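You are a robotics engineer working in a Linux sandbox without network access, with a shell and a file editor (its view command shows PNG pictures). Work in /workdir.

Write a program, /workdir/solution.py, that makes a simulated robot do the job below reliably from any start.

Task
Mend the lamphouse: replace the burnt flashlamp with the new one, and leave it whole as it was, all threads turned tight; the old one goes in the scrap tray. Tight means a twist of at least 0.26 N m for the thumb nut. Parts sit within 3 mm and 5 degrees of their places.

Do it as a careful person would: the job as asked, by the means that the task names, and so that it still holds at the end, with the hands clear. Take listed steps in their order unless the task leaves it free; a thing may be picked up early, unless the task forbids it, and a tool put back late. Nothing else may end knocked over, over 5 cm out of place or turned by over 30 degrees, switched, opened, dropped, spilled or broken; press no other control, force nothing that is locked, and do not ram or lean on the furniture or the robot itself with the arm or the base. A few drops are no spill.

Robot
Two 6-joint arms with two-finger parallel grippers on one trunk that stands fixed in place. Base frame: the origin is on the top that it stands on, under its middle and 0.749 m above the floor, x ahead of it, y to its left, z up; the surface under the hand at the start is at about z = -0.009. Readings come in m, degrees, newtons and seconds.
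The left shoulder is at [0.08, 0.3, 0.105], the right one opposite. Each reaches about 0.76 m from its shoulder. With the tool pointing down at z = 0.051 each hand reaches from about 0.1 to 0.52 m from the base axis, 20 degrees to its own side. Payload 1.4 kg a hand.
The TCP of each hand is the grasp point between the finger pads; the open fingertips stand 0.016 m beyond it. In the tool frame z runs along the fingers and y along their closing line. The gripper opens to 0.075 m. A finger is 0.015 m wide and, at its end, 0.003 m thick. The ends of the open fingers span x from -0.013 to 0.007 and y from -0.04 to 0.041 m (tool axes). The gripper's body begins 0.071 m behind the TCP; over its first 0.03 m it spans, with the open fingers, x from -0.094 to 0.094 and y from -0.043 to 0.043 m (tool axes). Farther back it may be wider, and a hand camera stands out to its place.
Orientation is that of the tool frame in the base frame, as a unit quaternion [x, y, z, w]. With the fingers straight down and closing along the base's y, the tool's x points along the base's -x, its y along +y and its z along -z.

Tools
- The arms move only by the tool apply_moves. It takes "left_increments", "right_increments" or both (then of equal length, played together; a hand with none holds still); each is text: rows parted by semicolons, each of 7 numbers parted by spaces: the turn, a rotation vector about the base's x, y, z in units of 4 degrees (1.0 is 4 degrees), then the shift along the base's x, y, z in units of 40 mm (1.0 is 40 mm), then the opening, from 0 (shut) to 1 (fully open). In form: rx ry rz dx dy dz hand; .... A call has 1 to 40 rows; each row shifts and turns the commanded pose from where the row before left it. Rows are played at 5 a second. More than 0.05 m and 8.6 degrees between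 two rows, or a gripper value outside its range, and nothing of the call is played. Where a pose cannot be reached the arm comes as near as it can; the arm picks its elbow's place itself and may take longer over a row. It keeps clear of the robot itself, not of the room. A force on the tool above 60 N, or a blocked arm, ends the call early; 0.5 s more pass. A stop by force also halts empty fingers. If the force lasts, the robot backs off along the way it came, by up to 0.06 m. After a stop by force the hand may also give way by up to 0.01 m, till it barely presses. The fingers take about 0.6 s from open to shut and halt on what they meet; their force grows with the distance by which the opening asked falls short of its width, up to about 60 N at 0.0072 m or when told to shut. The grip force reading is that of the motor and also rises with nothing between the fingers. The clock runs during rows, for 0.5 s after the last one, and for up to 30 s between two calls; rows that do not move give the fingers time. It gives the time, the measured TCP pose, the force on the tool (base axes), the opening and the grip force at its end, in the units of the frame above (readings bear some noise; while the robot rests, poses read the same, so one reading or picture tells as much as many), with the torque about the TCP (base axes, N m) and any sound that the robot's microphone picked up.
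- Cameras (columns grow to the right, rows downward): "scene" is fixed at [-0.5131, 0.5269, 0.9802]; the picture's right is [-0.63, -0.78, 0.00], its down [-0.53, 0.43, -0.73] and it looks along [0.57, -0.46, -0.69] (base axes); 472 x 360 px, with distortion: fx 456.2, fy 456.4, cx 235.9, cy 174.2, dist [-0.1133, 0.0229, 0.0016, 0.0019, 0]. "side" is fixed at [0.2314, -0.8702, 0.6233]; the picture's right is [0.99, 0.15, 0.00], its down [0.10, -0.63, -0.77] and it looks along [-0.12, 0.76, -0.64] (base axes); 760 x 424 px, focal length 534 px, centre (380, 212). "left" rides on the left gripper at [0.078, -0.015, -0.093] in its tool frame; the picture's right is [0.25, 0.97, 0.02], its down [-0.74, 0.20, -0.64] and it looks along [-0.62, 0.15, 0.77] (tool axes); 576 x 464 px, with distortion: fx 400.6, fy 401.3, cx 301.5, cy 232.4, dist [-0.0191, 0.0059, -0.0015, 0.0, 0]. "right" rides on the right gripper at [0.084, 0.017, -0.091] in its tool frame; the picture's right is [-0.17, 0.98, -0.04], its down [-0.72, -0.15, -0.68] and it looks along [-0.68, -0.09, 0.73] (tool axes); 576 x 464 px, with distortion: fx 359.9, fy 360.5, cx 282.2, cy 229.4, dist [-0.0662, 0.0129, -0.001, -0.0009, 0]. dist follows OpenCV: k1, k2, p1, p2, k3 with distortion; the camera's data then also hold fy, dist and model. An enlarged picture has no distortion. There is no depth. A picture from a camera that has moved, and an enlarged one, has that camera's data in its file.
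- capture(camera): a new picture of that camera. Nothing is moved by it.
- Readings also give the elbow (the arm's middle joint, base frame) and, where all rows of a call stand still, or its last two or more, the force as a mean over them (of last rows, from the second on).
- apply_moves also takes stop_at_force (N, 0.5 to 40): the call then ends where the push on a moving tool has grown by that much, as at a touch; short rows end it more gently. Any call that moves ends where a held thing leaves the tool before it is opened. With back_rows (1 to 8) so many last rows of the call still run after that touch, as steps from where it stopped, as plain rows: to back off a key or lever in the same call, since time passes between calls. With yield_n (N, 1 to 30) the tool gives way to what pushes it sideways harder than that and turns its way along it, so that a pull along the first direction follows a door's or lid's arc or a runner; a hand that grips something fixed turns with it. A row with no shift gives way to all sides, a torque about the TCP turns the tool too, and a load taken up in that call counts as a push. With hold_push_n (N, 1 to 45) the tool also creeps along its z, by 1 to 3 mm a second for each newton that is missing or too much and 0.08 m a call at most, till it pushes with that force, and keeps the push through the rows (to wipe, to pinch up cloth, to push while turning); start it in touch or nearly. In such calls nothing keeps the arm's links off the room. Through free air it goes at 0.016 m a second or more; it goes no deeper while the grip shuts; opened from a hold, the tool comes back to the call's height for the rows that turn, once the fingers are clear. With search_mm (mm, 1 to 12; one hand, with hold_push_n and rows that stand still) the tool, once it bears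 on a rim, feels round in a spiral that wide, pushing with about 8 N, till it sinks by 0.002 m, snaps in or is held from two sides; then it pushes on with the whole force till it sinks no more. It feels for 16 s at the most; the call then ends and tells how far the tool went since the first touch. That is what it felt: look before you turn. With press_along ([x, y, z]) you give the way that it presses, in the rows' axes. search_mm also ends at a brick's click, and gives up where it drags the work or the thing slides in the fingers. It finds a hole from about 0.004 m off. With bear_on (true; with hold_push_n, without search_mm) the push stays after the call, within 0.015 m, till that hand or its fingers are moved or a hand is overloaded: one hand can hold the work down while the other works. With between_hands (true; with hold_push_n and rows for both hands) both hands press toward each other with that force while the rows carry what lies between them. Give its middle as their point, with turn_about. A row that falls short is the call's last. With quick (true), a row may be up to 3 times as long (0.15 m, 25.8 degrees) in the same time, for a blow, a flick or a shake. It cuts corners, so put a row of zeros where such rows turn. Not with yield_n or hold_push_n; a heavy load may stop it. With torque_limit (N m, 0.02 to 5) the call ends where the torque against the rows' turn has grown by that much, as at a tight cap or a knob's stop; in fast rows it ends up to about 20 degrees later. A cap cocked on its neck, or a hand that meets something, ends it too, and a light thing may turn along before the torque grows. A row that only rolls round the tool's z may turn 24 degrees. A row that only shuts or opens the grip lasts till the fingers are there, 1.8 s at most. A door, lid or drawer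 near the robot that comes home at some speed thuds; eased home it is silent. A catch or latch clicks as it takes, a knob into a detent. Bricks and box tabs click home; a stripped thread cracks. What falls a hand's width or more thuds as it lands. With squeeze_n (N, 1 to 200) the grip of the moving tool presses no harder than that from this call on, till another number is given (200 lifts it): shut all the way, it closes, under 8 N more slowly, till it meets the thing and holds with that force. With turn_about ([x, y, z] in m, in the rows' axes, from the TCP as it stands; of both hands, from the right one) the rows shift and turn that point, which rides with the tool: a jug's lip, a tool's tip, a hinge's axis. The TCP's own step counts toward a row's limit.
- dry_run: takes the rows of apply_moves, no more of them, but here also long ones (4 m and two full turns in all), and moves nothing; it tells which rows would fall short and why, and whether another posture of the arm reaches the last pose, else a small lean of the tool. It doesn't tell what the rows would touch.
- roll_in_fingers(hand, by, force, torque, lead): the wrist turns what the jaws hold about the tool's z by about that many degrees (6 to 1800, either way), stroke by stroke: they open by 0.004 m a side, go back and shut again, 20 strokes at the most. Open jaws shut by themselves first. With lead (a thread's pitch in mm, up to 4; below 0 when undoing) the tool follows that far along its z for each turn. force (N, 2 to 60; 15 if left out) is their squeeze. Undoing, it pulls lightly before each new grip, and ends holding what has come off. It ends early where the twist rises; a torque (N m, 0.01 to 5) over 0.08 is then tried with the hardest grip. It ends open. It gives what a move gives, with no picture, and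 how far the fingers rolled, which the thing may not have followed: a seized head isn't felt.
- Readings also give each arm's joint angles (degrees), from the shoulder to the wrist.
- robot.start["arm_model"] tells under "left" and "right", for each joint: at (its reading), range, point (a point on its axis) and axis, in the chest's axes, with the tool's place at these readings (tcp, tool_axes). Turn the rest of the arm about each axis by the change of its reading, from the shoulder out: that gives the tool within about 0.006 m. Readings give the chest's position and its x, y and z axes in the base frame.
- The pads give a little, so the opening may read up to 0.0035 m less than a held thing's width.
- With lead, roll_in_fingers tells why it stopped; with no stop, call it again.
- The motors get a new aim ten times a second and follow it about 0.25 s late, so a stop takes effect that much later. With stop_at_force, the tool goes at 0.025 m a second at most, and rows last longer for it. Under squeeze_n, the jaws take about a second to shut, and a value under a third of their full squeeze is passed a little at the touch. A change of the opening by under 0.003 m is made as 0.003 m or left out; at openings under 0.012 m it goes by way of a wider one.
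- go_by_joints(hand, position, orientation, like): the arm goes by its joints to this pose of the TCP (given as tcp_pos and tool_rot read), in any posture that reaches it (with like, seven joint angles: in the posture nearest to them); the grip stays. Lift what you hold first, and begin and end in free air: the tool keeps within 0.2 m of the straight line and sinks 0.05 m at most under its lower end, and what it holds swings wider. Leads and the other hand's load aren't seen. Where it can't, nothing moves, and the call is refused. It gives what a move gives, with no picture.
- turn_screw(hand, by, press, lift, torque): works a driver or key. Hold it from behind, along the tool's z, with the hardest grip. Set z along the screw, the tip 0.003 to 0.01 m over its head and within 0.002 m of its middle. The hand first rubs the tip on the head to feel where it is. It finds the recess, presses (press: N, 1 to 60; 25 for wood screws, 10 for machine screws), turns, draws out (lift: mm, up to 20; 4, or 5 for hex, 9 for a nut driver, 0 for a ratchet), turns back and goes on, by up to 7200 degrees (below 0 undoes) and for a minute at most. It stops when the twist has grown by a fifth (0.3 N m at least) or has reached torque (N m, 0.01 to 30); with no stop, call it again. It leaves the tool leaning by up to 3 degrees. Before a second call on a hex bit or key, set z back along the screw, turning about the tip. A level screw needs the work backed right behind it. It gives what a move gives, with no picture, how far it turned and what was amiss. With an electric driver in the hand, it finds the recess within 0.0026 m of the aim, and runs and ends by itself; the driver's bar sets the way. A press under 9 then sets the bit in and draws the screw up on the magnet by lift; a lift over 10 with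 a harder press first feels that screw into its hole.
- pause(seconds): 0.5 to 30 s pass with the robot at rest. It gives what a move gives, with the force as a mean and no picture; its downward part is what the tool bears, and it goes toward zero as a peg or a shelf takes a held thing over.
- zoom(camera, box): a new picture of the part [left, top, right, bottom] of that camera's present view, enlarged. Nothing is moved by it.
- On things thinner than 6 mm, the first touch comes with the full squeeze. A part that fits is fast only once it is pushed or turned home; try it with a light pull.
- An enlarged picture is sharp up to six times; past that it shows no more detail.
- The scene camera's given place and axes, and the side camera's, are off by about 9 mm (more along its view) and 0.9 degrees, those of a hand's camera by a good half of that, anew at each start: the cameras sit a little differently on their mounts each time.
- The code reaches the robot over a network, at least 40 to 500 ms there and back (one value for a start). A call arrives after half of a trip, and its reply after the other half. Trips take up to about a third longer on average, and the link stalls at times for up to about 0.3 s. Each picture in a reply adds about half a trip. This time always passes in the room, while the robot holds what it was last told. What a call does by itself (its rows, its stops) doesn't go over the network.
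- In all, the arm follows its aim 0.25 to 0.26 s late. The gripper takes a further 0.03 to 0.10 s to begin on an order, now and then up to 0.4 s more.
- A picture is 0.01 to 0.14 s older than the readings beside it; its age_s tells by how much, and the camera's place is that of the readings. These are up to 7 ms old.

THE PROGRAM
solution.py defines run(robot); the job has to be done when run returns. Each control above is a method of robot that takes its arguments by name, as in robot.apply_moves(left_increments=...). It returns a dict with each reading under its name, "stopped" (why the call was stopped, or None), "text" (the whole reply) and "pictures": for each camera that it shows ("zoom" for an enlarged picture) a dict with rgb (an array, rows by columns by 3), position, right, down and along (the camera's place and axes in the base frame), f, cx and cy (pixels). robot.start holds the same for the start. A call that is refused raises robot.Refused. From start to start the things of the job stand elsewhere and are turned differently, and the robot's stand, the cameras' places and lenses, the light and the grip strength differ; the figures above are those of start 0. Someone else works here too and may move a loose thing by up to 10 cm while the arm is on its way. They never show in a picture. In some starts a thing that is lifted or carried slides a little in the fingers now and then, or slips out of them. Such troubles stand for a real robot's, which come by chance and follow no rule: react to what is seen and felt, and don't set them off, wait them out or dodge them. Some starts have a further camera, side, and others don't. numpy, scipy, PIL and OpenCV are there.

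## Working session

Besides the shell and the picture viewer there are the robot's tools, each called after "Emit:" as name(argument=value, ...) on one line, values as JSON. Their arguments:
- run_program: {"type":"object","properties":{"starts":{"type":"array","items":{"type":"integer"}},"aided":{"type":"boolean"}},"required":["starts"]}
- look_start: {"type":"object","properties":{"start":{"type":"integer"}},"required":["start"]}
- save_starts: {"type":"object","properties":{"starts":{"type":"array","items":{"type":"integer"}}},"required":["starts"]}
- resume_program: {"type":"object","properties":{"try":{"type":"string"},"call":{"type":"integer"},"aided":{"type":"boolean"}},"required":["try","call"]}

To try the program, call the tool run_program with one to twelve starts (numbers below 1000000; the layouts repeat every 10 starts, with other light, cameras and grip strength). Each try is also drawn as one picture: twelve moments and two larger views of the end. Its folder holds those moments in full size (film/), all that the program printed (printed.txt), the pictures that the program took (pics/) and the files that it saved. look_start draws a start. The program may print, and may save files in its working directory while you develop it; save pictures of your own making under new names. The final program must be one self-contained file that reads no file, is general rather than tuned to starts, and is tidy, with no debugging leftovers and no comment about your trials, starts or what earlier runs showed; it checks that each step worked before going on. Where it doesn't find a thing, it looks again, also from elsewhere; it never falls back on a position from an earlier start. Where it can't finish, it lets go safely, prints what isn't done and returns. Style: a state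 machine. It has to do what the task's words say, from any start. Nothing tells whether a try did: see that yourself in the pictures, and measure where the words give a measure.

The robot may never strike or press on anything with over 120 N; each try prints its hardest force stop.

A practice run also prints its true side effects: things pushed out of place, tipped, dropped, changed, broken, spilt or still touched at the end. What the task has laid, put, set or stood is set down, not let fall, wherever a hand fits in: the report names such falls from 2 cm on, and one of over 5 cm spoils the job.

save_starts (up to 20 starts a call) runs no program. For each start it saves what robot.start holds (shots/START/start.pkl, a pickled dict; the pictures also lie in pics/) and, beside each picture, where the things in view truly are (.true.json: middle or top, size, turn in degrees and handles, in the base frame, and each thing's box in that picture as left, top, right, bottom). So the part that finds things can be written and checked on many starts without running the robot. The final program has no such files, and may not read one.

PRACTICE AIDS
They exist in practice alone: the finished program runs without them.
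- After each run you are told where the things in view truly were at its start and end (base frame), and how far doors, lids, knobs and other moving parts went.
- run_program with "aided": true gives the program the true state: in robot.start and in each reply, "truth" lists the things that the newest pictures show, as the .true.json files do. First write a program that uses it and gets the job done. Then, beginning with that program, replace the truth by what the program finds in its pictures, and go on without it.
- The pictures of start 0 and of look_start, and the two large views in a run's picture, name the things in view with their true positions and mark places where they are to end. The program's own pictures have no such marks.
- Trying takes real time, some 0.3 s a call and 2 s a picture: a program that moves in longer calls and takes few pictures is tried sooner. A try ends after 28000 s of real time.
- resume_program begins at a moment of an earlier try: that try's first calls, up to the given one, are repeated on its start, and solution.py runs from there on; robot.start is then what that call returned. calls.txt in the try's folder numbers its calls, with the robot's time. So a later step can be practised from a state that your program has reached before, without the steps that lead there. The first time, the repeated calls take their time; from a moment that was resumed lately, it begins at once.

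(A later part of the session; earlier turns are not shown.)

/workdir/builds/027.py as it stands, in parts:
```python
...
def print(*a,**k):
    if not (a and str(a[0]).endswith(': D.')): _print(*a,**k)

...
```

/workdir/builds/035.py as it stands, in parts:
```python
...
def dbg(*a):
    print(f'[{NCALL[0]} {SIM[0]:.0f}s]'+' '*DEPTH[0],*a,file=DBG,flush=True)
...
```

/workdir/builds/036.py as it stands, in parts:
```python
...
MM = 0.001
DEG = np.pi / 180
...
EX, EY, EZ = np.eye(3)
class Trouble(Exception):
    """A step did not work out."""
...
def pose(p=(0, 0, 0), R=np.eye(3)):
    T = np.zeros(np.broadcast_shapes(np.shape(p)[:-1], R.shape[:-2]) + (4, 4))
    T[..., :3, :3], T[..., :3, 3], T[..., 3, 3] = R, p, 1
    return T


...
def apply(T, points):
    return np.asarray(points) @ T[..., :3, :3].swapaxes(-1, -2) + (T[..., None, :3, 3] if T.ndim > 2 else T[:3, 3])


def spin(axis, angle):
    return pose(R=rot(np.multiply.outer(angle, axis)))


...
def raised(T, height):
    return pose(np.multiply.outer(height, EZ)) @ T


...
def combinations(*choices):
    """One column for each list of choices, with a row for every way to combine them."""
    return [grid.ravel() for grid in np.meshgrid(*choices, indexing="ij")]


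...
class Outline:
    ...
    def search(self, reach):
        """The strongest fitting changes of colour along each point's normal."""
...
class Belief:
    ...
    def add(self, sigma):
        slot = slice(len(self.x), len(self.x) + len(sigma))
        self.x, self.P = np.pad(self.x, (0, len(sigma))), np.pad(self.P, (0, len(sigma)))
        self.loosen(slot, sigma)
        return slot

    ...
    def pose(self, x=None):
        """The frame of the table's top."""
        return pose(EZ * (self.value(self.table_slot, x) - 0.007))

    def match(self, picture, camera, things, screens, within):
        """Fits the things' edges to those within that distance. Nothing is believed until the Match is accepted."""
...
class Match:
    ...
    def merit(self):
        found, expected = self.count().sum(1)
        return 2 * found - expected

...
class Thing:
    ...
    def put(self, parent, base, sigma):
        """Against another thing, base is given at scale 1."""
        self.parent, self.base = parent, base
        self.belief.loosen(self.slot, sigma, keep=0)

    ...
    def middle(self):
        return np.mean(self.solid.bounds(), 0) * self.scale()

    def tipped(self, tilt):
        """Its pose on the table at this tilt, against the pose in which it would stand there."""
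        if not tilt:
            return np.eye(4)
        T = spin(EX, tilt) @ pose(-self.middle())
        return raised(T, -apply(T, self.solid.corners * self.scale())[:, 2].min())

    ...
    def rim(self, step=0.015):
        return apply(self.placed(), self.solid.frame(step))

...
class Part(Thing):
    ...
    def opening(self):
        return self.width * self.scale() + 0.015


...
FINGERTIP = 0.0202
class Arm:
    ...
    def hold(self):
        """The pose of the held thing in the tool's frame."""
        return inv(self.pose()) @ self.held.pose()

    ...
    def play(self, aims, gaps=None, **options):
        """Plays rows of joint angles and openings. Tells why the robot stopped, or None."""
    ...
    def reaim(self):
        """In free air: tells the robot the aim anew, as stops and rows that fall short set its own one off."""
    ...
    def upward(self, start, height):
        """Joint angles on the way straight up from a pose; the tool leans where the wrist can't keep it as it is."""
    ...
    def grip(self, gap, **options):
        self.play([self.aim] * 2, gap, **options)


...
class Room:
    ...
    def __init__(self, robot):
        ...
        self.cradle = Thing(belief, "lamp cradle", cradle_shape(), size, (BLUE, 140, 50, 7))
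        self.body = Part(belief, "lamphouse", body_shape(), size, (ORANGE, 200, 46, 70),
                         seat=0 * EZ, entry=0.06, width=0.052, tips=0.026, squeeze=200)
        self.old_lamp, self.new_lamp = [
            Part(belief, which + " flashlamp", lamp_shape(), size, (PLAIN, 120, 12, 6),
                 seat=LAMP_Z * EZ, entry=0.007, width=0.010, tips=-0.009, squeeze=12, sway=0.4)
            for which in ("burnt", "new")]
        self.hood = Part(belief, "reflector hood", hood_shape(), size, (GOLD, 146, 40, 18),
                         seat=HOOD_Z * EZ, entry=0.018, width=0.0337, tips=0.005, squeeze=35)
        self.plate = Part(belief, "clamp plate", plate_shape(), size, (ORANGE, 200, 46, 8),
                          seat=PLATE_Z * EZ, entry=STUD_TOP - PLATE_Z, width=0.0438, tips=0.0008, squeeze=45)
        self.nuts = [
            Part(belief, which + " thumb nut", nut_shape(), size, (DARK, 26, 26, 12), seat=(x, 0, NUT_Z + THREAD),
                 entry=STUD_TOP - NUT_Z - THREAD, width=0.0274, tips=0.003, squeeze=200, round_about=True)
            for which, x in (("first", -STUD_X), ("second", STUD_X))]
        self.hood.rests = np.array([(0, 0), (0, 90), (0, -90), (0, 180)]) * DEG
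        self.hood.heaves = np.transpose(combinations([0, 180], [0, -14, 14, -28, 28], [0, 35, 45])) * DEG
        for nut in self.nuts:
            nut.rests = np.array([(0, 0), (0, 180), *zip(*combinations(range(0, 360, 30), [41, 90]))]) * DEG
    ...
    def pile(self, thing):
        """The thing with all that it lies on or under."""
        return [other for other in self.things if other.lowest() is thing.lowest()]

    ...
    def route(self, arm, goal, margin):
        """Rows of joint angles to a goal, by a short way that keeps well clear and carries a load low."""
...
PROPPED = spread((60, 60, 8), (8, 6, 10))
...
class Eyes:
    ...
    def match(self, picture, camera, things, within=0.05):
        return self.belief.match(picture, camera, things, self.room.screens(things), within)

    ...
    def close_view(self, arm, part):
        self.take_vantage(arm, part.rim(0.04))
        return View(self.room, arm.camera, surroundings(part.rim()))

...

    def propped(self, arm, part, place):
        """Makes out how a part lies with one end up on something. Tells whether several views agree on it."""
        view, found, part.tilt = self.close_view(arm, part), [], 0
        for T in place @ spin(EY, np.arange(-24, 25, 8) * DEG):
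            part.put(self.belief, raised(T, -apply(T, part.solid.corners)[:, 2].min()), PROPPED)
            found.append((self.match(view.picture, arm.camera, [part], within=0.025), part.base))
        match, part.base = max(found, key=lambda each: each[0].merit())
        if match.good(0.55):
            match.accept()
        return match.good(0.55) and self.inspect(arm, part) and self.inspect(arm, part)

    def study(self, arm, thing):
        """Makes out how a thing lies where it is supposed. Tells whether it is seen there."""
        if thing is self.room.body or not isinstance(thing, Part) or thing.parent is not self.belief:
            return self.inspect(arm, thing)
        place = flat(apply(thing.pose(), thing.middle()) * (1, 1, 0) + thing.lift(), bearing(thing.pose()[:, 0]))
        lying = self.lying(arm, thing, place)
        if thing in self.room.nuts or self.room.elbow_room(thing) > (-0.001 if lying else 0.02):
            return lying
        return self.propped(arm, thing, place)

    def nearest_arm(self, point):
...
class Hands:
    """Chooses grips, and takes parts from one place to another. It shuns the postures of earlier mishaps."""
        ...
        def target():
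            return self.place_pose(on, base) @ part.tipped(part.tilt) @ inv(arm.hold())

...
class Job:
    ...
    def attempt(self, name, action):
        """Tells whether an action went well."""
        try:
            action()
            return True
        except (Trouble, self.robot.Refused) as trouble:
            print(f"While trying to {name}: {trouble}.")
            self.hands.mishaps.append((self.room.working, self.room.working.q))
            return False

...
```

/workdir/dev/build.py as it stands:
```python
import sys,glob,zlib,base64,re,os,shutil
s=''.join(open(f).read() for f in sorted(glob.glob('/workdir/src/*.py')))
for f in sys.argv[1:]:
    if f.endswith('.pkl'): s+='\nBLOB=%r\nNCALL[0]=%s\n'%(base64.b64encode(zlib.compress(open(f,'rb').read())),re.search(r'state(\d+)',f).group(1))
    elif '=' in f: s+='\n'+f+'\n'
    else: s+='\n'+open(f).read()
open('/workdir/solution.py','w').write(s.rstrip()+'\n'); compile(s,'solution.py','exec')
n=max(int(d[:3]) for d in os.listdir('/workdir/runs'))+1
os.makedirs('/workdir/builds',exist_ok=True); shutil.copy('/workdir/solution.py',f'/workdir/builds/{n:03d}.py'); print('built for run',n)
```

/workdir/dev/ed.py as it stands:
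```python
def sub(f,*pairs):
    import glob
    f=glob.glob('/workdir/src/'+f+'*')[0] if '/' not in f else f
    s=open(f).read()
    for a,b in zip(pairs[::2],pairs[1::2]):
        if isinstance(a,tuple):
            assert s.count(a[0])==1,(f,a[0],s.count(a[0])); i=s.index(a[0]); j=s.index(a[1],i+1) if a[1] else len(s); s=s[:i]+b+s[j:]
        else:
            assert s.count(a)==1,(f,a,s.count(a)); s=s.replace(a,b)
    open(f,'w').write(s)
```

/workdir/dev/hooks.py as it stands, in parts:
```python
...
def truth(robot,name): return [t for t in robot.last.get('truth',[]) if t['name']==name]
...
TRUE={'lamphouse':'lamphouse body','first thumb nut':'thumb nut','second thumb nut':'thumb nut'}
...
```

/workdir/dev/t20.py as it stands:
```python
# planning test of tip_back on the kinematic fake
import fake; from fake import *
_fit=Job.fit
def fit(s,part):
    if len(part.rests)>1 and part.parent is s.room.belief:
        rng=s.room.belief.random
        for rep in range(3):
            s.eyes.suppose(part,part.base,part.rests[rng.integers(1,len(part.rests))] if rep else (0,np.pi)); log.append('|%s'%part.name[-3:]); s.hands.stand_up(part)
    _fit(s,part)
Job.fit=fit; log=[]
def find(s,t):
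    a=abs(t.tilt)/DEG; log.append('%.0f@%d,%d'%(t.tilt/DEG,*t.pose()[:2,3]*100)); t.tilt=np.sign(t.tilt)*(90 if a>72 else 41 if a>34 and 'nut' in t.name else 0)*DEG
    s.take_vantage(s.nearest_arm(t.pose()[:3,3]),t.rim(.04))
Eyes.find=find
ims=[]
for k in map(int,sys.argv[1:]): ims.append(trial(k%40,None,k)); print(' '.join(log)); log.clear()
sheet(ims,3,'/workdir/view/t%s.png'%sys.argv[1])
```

```bash
cd /workdir; grep -l "left the tool" runs/*/printed.txt | while read f; do echo "$f: $(grep 'left the tool' $f | sed -e 's/While trying to //' -e 's/: the held.*//' -e 's/the \(left\|right\) hand was stopped: stopped//' | tr '\n' '|')"; done; echo; grep -h "has slipped" runs/0{18,20,22,23,28,30,31,32,34,35,36}_*/printed.txt | sort | uniq -c; grep -n -B22 -m1 "left the tool" runs/035_start120/dbg.txt | cut -c1-170
```

```text
runs/022_start61/printed.txt: fit the reflector hood:  in row 9 (left hand)|
runs/023_start80/printed.txt: take off the second thumb nut:  in row 25 (right hand)|
runs/025_start43/printed.txt: fit the reflector hood:  in row 5 (left hand)|
runs/025_start47/printed.txt: fit the reflector hood:  in row 4 (right hand)|
runs/026_start52/printed.txt: fit the reflector hood:  in row 6 (right hand)|
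runs/026_start62/printed.txt: lift off the reflector hood:  in row 13 (right hand)|
runs/028_start91/printed.txt: fit the clamp plate:  in row 5 (left hand)|
runs/035_start120/printed.txt: lift off the reflector hood:  in row 5 (right hand)|fit the reflector hood:  in row 6 (right hand)|
runs/035_start125/printed.txt: fit the clamp plate:  in row 4 (left hand)|
runs/036_start135/printed.txt: lift off the reflector hood:  in row 5 (right hand)|

313-[288 370s]   ~fit right 0.85 z=1.4 d=1.9mm/0.1 | plate=0.85/46
314-[288 370s] ERR aflet [ 2 -5  0] tray [-10  -5   1] radle [-2 -3  2] house [-4 -3  1] hlamp [-2 -3  1] hood [-4 -3  2] plate [-4 -4  2] nut [-8 -5  2] nut [-4 -3  2]
315-[288 370s] ===== 6 lift off the reflector hood failures 0 scale 1.023
316-[288 370s] bring reflector_hood table
317-[288 370s]  rest L
318-[288 370s]  acquaint R
319-[288 370s]  pick R reflector_hood
320-[288 370s]   straddle R reflector_hood
321-[289 371s]    approach R reflector_hood
322-[289 371s]     go R
323-[293 376s]     ~fit right 0.93 z=1.2 d=0.4mm/0.1 | house=0.95/72 hood=0.87/29
324-[295 377s]    ~fit right 0.94 z=2.0 d=0.3mm/0.1 | house=0.93/73 hood=0.85/35
325-[295 377s]    settle R ->  [-0.3 -0.4 -2.5  0.3 -0.1  0.2]
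326-[297 380s]    ~fit right 0.91 z=1.3 d=0.4mm/0.1 | house=0.93/61 hood=0.89/44
327-[298 381s]    settle R ->  [-0.3  0.1  0.9 -0.4  0.2 -0.2]
328-[299 382s]   clasp R reflector_hood ->  gap 34.7 of 34.5
329-[299 382s]   adopt R reflector_hood ->  hold [-11.8   0.  -24.1   0.    0.2  -0. ] q [ 55.6  -8.1 129.9  57.4  86.8 -52.2]
330-[303 387s]   draw_up R 0.022 12 -> True push -5.3
331-[304 387s]   ~fit right 0.86 z=0.9 d=0.4mm/0.8 | hood=0.86/37
332-[304 387s]  place R table
333-[304 387s]   approach R
334-[304 387s]    go R
335:[306 390s]     ! apply_moves {'stopped': 'stopped in row 5 (right hand): the held thing left the tool; the commanded pose is now the measured one', 'stopped in row 5 
```

```bash
cd /workdir/dev; cat drop.py; cat t20.sh; ls; cat t22.py | head -40; cat off.py
```

```text
# induced drops: MODE 'bare' = over a free place, tilted at random; 'route' = anywhere on the way
MODE='bare'; DROP_STATES={3,4,6,9,10,11,12}; DONE=set(); RNG=[None]
_ap=Hands.approach
def _ap2(self,arm,target,thing):
    job=JOB[0]; part=arm.held
    if RNG[0] is None: RNG[0]=np.random.default_rng(int(abs(arm.camera.lens.focal[0])*1000)+NCALL[0])
    rng=RNG[0]
    if not DROP_STATES: DROP_STATES.update([int(rng.integers(3,8)),int(rng.integers(8,13))])
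    if not part or job.state in DONE or job.state not in DROP_STATES: return _ap(self,arm,target,thing)
    DONE.add(job.state)
    if MODE=='bare':
        bases,costs=self.parking(part); costs=costs-2*norm((bases-part.pose())[:,:2,3])*0.5
        for k in np.argsort(costs)[:150]:
            tip=spin(EX,rng.choice([-1,1])*rng.uniform(20,60)*DEG) if part is self.room.hood else spin(rot(rng.uniform(0,TURN)*EZ)[0],rng.uniform(10,60 if part in self.room.nuts else 15)*DEG)
            q=arm.solve(raised(self.belief.pose()@bases[k]@tip,0.095)@inv(arm.hold()))
            if arm.leeway(q)>3*DEG and self.room.clearance(arm,q[None])[0]>0.025: break
        else: return _ap(self,arm,target,thing)
        self.room.go(arm,q); path=np.array([arm.aim]*2)
    else:
        T=target(); top=max([e.rim()[:,2].max() for e in self.room.pile(thing)]) if thing else -np.inf
        if arm.adrift: arm.reaim()
        path=self.room.route(arm,arm.upward(T,max(top+FINGERTIP+0.02-T[2,3],0.035))[-1],0.01)
        path=path[:max(3,int(rng.uniform(.3,1)*len(path)))]+arm.sag
    dbg('DROP',part.name,np.round(apply(arm.pose(q=path[-2])@arm.hold(),part.middle())/MM))
    arm.play(path,[0]*(len(path)-2)+[part.opening()]*2); arm.grip(0); arm.grip(0); arm.aim,arm.adrift=arm.q,True
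    dbg('LANDED',[(t['centre'],t['tilt']) for t in truth(arm.robot,TRUE.get(part.name,part.name))])
    raise Trouble('D')
Hands.approach=_ap2
_print=print
def print(*a,**k):
    if not (a and str(a[0]).endswith(': D.')): _print(*a,**k)
cd /workdir/dev; python3 t20.py ${1}0 ${1}1 ${1}2 ${1}3 > /tmp/a 2>&1 & python3 t20.py ${1}5 ${1}6 ${1}7 ${1}8 ${1}9 > /tmp/b 2>&1; wait; cat /tmp/a /tmp/b | sed -E 's/(plate|hood|hlamp|nut):[LR]-?[0-9]+ ?//g; s/ sim .*//' | cut -c1-260
ang.py
ang2.py
ang3.py
build.py
cal1.pkl
collect.py
dims.py
dr.sh
drop.py
e1.py
e2.py
e3.py
e4.py
e5.py
e6.py
e7.py
e8.py
e9.py
ed.py
exp.py
fake.py
fk.sh
fk_check.py
fuzz.py
fz2.py
g.sh
hooks.py
jt.py
lamp_ref.pkl
last.py
lib0.py
mont.py
multi.py
o.sh
off.py
pics.py
probe.py
raw.py
replay.py
sh.py
slip.py
smoke.py
st.py
summ.py
sw.py
t1.py
t10.py
t11.py
t12.py
t13.py
t14.py
t15.py
t16.py
t17.py
t18.py
t19.py
t2.py
t20.py
t20.sh
t21.py
t22.py
t23.py
t24.py
t25.py
t26.py
t27.py
t28.py
t29.py
t3.py
t30.py
t4.py
t5.py
t6.py
t7.py
t8.py
t9.py
tr.py
tt.py
tw.py
viz.py
from off import *
import io,os
LAB={40:{186:90,306:90,397:180,559:180,607:180},41:{197:41,374:90,446:0,608:90,658:0},42:{251:90,348:180},43:{233:180,329:90,413:90,539:90,583:90,632:0},45:{234:180,345:41,436:0,556:90},
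46:{194:180,299:180,370:0,499:0,717:90,767:0},47:{215:180,341:0,466:90,591:180,1211:180},48:{223:180,335:180,428:0,535:0,592:0},49:{269:90},61:{447:90,534:90,684:0,892:41}}
if not os.path.exists('/workdir/cases/all.pkl'):
    import zlib; A=[]
    for s,d in LAB.items():
        got=pickle.load(open(f'/workdir/cases/025_start{s}.pkl','rb'))
        for i in range(0,len(got),3):
            if got[i+2][0] in d: A.append((s,got[i+2][0],d[got[i+2][0]],[(n,zlib.compress(b,1),dd,f) for n,b,dd,f in got[i:i+3]]))
        os.remove(f'/workdir/cases/025_start{s}.pkl')
    pickle.dump(A,open('/workdir/cases/all.pkl','wb'))
import zlib
A=pickle.load(open('/workdir/cases/all.pkl','rb'))
class U(pickle.Unpickler):
    def persistent_load(s,k): return None if k in('robot','nothing') else globals()[k]
def case(e):
    n,b,d,f=e; eyes,thing,place,cam=U(io.BytesIO(zlib.decompress(b))).load()
    v=View.__new__(View); v.room=eyes.room; v.camera=cam; v.picture=Picture(dict(d,rgb=cv2.imread(f)[:,:,::-1]),cam.lens.gain)
    thing.solid=hood_shape() if 'hood' in thing.name else nut_shape()
    return eyes,thing,place,v
if __name__=='__main__':
    ims=[]
    for s,n,lab,es in A:
        if len(sys.argv)>2 and f'{s}:{n}' not in sys.argv[2:]: continue
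        sh=[];me=[]
        for e in es:
            eyes,thing,place,v=case(e)
            if sys.argv[1] not in thing.name: break
            ms=list(eyes.try_rests(v,thing,place)); sh.append([m.share() for m in ms]); me.append([m.merit() for m in ms])
            ti=np.abs(np.round(thing.rests[:,1]/DEG)); k=max(np.flatnonzero(ti==lab),key=lambda k:ms[k].merit())
            if len(sys.argv)>2: ims.append(draw(v.picture,ms[k].lines,576/v.picture.size[0],label=f'{s}:{e[0]} {ms[k].share():.2f}'))
        else:
            sh=np.mean(sh,0); me=np.mean(me,0); ok=ti==lab
            print(s,n,'true',lab,'share %.2f vs %.2f (%d)'%(sh[ok].max(),sh[~ok].max(),ti[~ok][sh[~ok].argmax()]),'merit %.1f vs %.1f (%d)'%(me[ok].max(),me[~ok].max(),ti[~ok][me[~ok].argmax()]),me if len(me)<5 else '')
    if ims: sheet(ims,3,'/workdir/view/m.png')
import sys,glob,pickle,time,json
sys.path.insert(0,'/workdir/dev')
for f in sorted(glob.glob('/workdir/'+__import__('os').environ.get('SRC','src')+'/[1-9]*.py')): exec(compile(open(f).read(),f,'exec'))
from viz import *
np.set_printoptions(precision=2,suppress=True,linewidth=200)
def tru(s,name):
    for f in glob.glob(f'/workdir/shots/{s}/pics/*.true.json'):
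        ts=[t for t in json.load(open(f))['things'] if t['name']==name and t['centre'][0]<.45]
        if ts: return ts[0]
def tpose(t): return flat((*t['centre'][:2],t['foot_top_z'][0]),t['yaw']*DEG)
```

```bash
cd /workdir; for d in runs/034_* runs/035_*; do python3 - "$d" <<'E'
import sys,re
L=open(sys.argv[1]+'/dbg.txt').read().splitlines(); out=[]; on=None
for l in L:
    m=re.search(r'adopt \w (reflector_hood|clamp_plate)',l)
    if m: on=m.group(1).split('_')[1]; out.append(on[0].upper()+':'); n=0
    elif on and re.search(r' (lay|insert|seek) ',l): on=None
    elif on:
        m=re.search(r'd=([\d.]+)mm/([\d.]+) \| '+on+r'=[\d./]+$',l)
        if m: out.append('%s/%s'%m.groups())
        m=re.search(r'draw_up.*push (\S+)',l)
        if m: out.append('(%s)'%m.group(1))
print(sys.argv[1][-3:],' '.join(out))
E
done
```

```text
106 P: (-9.3) 0.5/0.1 H: (-3.2) 1.0/0.3 H: (-5.0) 0.6/0.3 0.1/0.2 P: (-3.8) 0.6/0.5 0.4/0.3
107 
108 P: (-7.4) 1.1/0.2 H: (-4.9) 0.7/0.6 H: (-6.3) 0.9/0.8 0.3/0.2 P: (-5.5) 0.7/0.4 0.2/0.2
109 P: (-6.4) 0.6/0.4 H: (-5.5) 0.9/1.6 1.0/1.6 1.0/1.6 H: (-6.5) 0.9/0.4 0.6/0.2 P: (-3.4) 0.9/0.3 0.3/0.2
110 P: (-6.9) 0.6/0.3 H: (-5.0) 0.8/0.7 H: (-4.7) 0.8/0.5 0.2/0.1 2.7/3.0 P: (-3.9) 0.6/0.2 0.1/0.2
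111 P: (-5.4) 0.6/0.3 H: (-4.9) 0.6/1.8 0.7/1.8 0.7/1.8 H: (-6.0) 1.4/0.4 0.4/1.1 P: (-4.2) 0.5/0.3 0.2/0.2
112 P: (-5.9) 0.6/0.2 H: (-2.9) 0.4/0.1 H: (-4.0) 0.5/0.4 0.2/0.4 P: (-7.2) 0.3/0.2 0.1/0.1
113 P: (-5.9) 0.7/0.1 H: (-5.4) 0.7/0.2 H: (-6.7) 0.5/0.1 0.3/0.4 P: (-4.6) 0.5/0.6 0.3/0.2
114 P: (-5.5) 0.7/0.6 H: (-3.6) 1.2/0.6 H: (-1.1) 0.3/0.7 0.2/0.7 P: (-2.0) 0.5/0.5 0.1/0.5
115 P: (-7.4) 0.8/0.1 H: (-2.0) 0.8/0.7 H: (-4.2) 1.3/0.2 0.1/0.2 P: (-5.9) 0.9/0.3 0.3/1.0 1.6/4.7
121 P: (-3.8) 0.5/0.5 H: (-5.7) 0.4/0.4 H: (-5.5) 0.3/0.3 0.3/0.2 P: (-4.5) 0.7/0.2 0.0/0.2
122 P: (-5.4) 0.4/0.5 H: (-8.1) 0.7/0.4 H: (-8.0) 0.9/0.6 0.2/0.2 P: (-4.5) 0.5/0.1 0.2/0.2
107 P: (-4.6) 0.5/0.3 H: (-5.5) 0.5/0.5 H: (-5.0) 0.6/0.3 0.2/0.4 P: (-4.2) 0.6/0.3 0.1/0.3
116 P: (-6.5) 0.6/0.1 H: (-3.4) 0.6/0.3 H: (-5.0) 0.6/0.6 0.1/0.5 P: (-3.5) 0.4/0.2 0.1/0.4
117 P: (-4.0) 0.6/0.2 H: (-6.4) 0.4/0.4 H: (-6.6) 0.4/0.1 0.1/0.5 P: (-4.4) 0.4/0.4 0.1/0.1
118 P: (-4.4) 0.9/0.5 H: (-6.8) 0.7/1.0 H: (-3.9) 0.7/0.7 0.1/0.5 P: (-4.8) 0.6/0.4 0.1/0.1
119 P: (-6.1) 0.5/0.2 H: (-7.5) 1.0/0.4 H: (-7.9) 0.6/0.5 0.1/0.2 P: (-4.4) 0.5/0.4 0.1/0.5 0.3/4.9 0.3/4.9
120 P: (-5.6) 0.5/0.3 H: (-5.3) 0.4/0.8 H: (-5.7) 1.2/0.1 H: (-5.8) 0.7/0.9 H: (-4.5) 0.6/0.7 0.1/0.1 P: (-2.1) 0.7/0.5 0.1/0.2
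123 P: (-8.6) 0.7/0.6 H: (-6.4) 1.6/0.5 H: (-4.4) 1.3/1.4 0.1/0.1 P: (-5.8) 0.6/0.5 0.7/2.3 1.0/2.8
124 P: (-6.5) 0.5/0.4 H: (-5.8) 1.3/0.6 H: (-4.4) 0.8/0.1 0.1/0.2 P: (-4.2) 0.7/0.2 0.2/0.2
125 P: (-6.0) 0.5/0.2 H: (-3.6) 0.7/0.2 H: (-4.2) 1.3/0.4 0.2/0.3 P: (-3.9) 1.0/0.8 P: (-4.2) 0.8/0.6 0.1/0.4
127 P: (-6.9) 0.4/0.3 H: (-4.3) 1.2/0.5 H: (-5.3) 0.9/1.5 0.3/0.4 0.3/0.7 P: (-7.2) 0.3/0.5 0.2/0.2
131 P: (-3.8) 0.3/0.3 H: (-7.1) 0.6/0.6 H: (-6.0) 0.8/0.8 0.1/0.3 P: (-4.3) 0.2/0.2 0.2/0.3
132 P: (-8.4) 1.9/5.7 H: (-5.2) 0.4/0.5 H: (-3.5) 0.8/0.5 0.3/0.7 P: (-9.4) 0.4/0.5 0.2/0.1
```

```bash
cd /workdir; cat > /tmp/e.py <<'E'
exec(open('/workdir/dev/ed.py').read())
sub('70','''    def propped(self, arm, part, place):
        """Makes out how a part lies with one end up on something. Tells whether several views agree on it."""
        view, found, part.tilt = self.close_view(arm, part), [], 0
        for T in place @ spin(EY, np.arange(-24, 25, 8) * DEG):
            part.put(self.belief, raised(T, -apply(T, part.solid.corners)[:, 2].min()), PROPPED)
            found.append((self.match(view.picture, arm.camera, [part], within=0.025), part.base))
        match, part.base = max(found, key=lambda each: each[0].merit())
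''','''    def propped(self, arm, part, place, tilts):
        """Makes out how a part lies with one end up on something. Tells whether several views agree on it."""
        view, found = self.close_view(arm, part), []
        for tilt, slope in zip(*combinations(tilts, np.arange(-24, 25, 8) * DEG)):
            part.tilt, T = tilt, place @ spin(EY, slope)
            part.put(self.belief, raised(T, -apply(T @ part.tipped(tilt), part.solid.corners)[:, 2].min()), PROPPED)
            found.append((self.match(view.picture, arm.camera, [part], within=0.025), part.base, tilt))
        match, part.base, part.tilt = max(found, key=lambda each: each[0].merit())
''','''        return self.propped(arm, thing, place)
''','''        return self.propped(arm, thing, place, [thing.tilt] if lying else [tilt for _, tilt in thing.rests])
''')
sub('60','tips=0.005, squeeze=35)','tips=0.005, squeeze=55)','tips=0.0008, squeeze=45)','tips=0.0008, squeeze=55)')
E
python3 /tmp/e.py
cat > dev/drop2.py <<'E'
# induced drops early in the carry (as the real ones came), with a picture of the landing
DROP_STATES={5,6,9,10}; DONE=set(); RNG=[None]
_ap=Hands.approach
def _ap2(self,arm,target,thing):
    job=JOB[0]; part=arm.held
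    if RNG[0] is None: RNG[0]=np.random.default_rng(int(abs(arm.camera.lens.focal[0])*1000))
    rng=RNG[0]
    if not part or job.state in DONE or job.state not in DROP_STATES or part.tilt or (job.state>6 and not thing): return _ap(self,arm,target,thing)
    DONE.add(job.state)
    T=target(); top=max([e.rim()[:,2].max() for e in self.room.pile(thing)]) if thing else -np.inf
    if arm.adrift: arm.reaim()
    path=self.room.route(arm,arm.upward(T,max(top+FINGERTIP+0.02-T[2,3],0.035))[-1],0.01)
    path=path[:int(rng.choice([4,5,5,6,6,9]))]+arm.sag
    dbg('DROP',part.name,np.round(apply(arm.pose(q=path[-2])@arm.hold(),part.middle())/MM))
    arm.play(path,[0]*(len(path)-2)+[part.opening()]*2); arm.grip(0); arm.grip(0); arm.aim,arm.adrift=arm.q,True
    dbg('LANDED',part.name,[(t['centre'],t['yaw'],t['tilt']) for t in truth(arm.robot,TRUE.get(part.name,part.name))])
    raise Trouble('D')
Hands.approach=_ap2
_print=print
def print(*a,**k):
    s=str(a[0]) if a else ''
    if s.startswith('Not done'): _print(s[:45])
    elif s.startswith('While'): dbg(s)
    else: _print(*a,**k)
E
python3 dev/build.py dev/hooks.py dev/drop2.py STOP=11
```

```text
built for run 37
```

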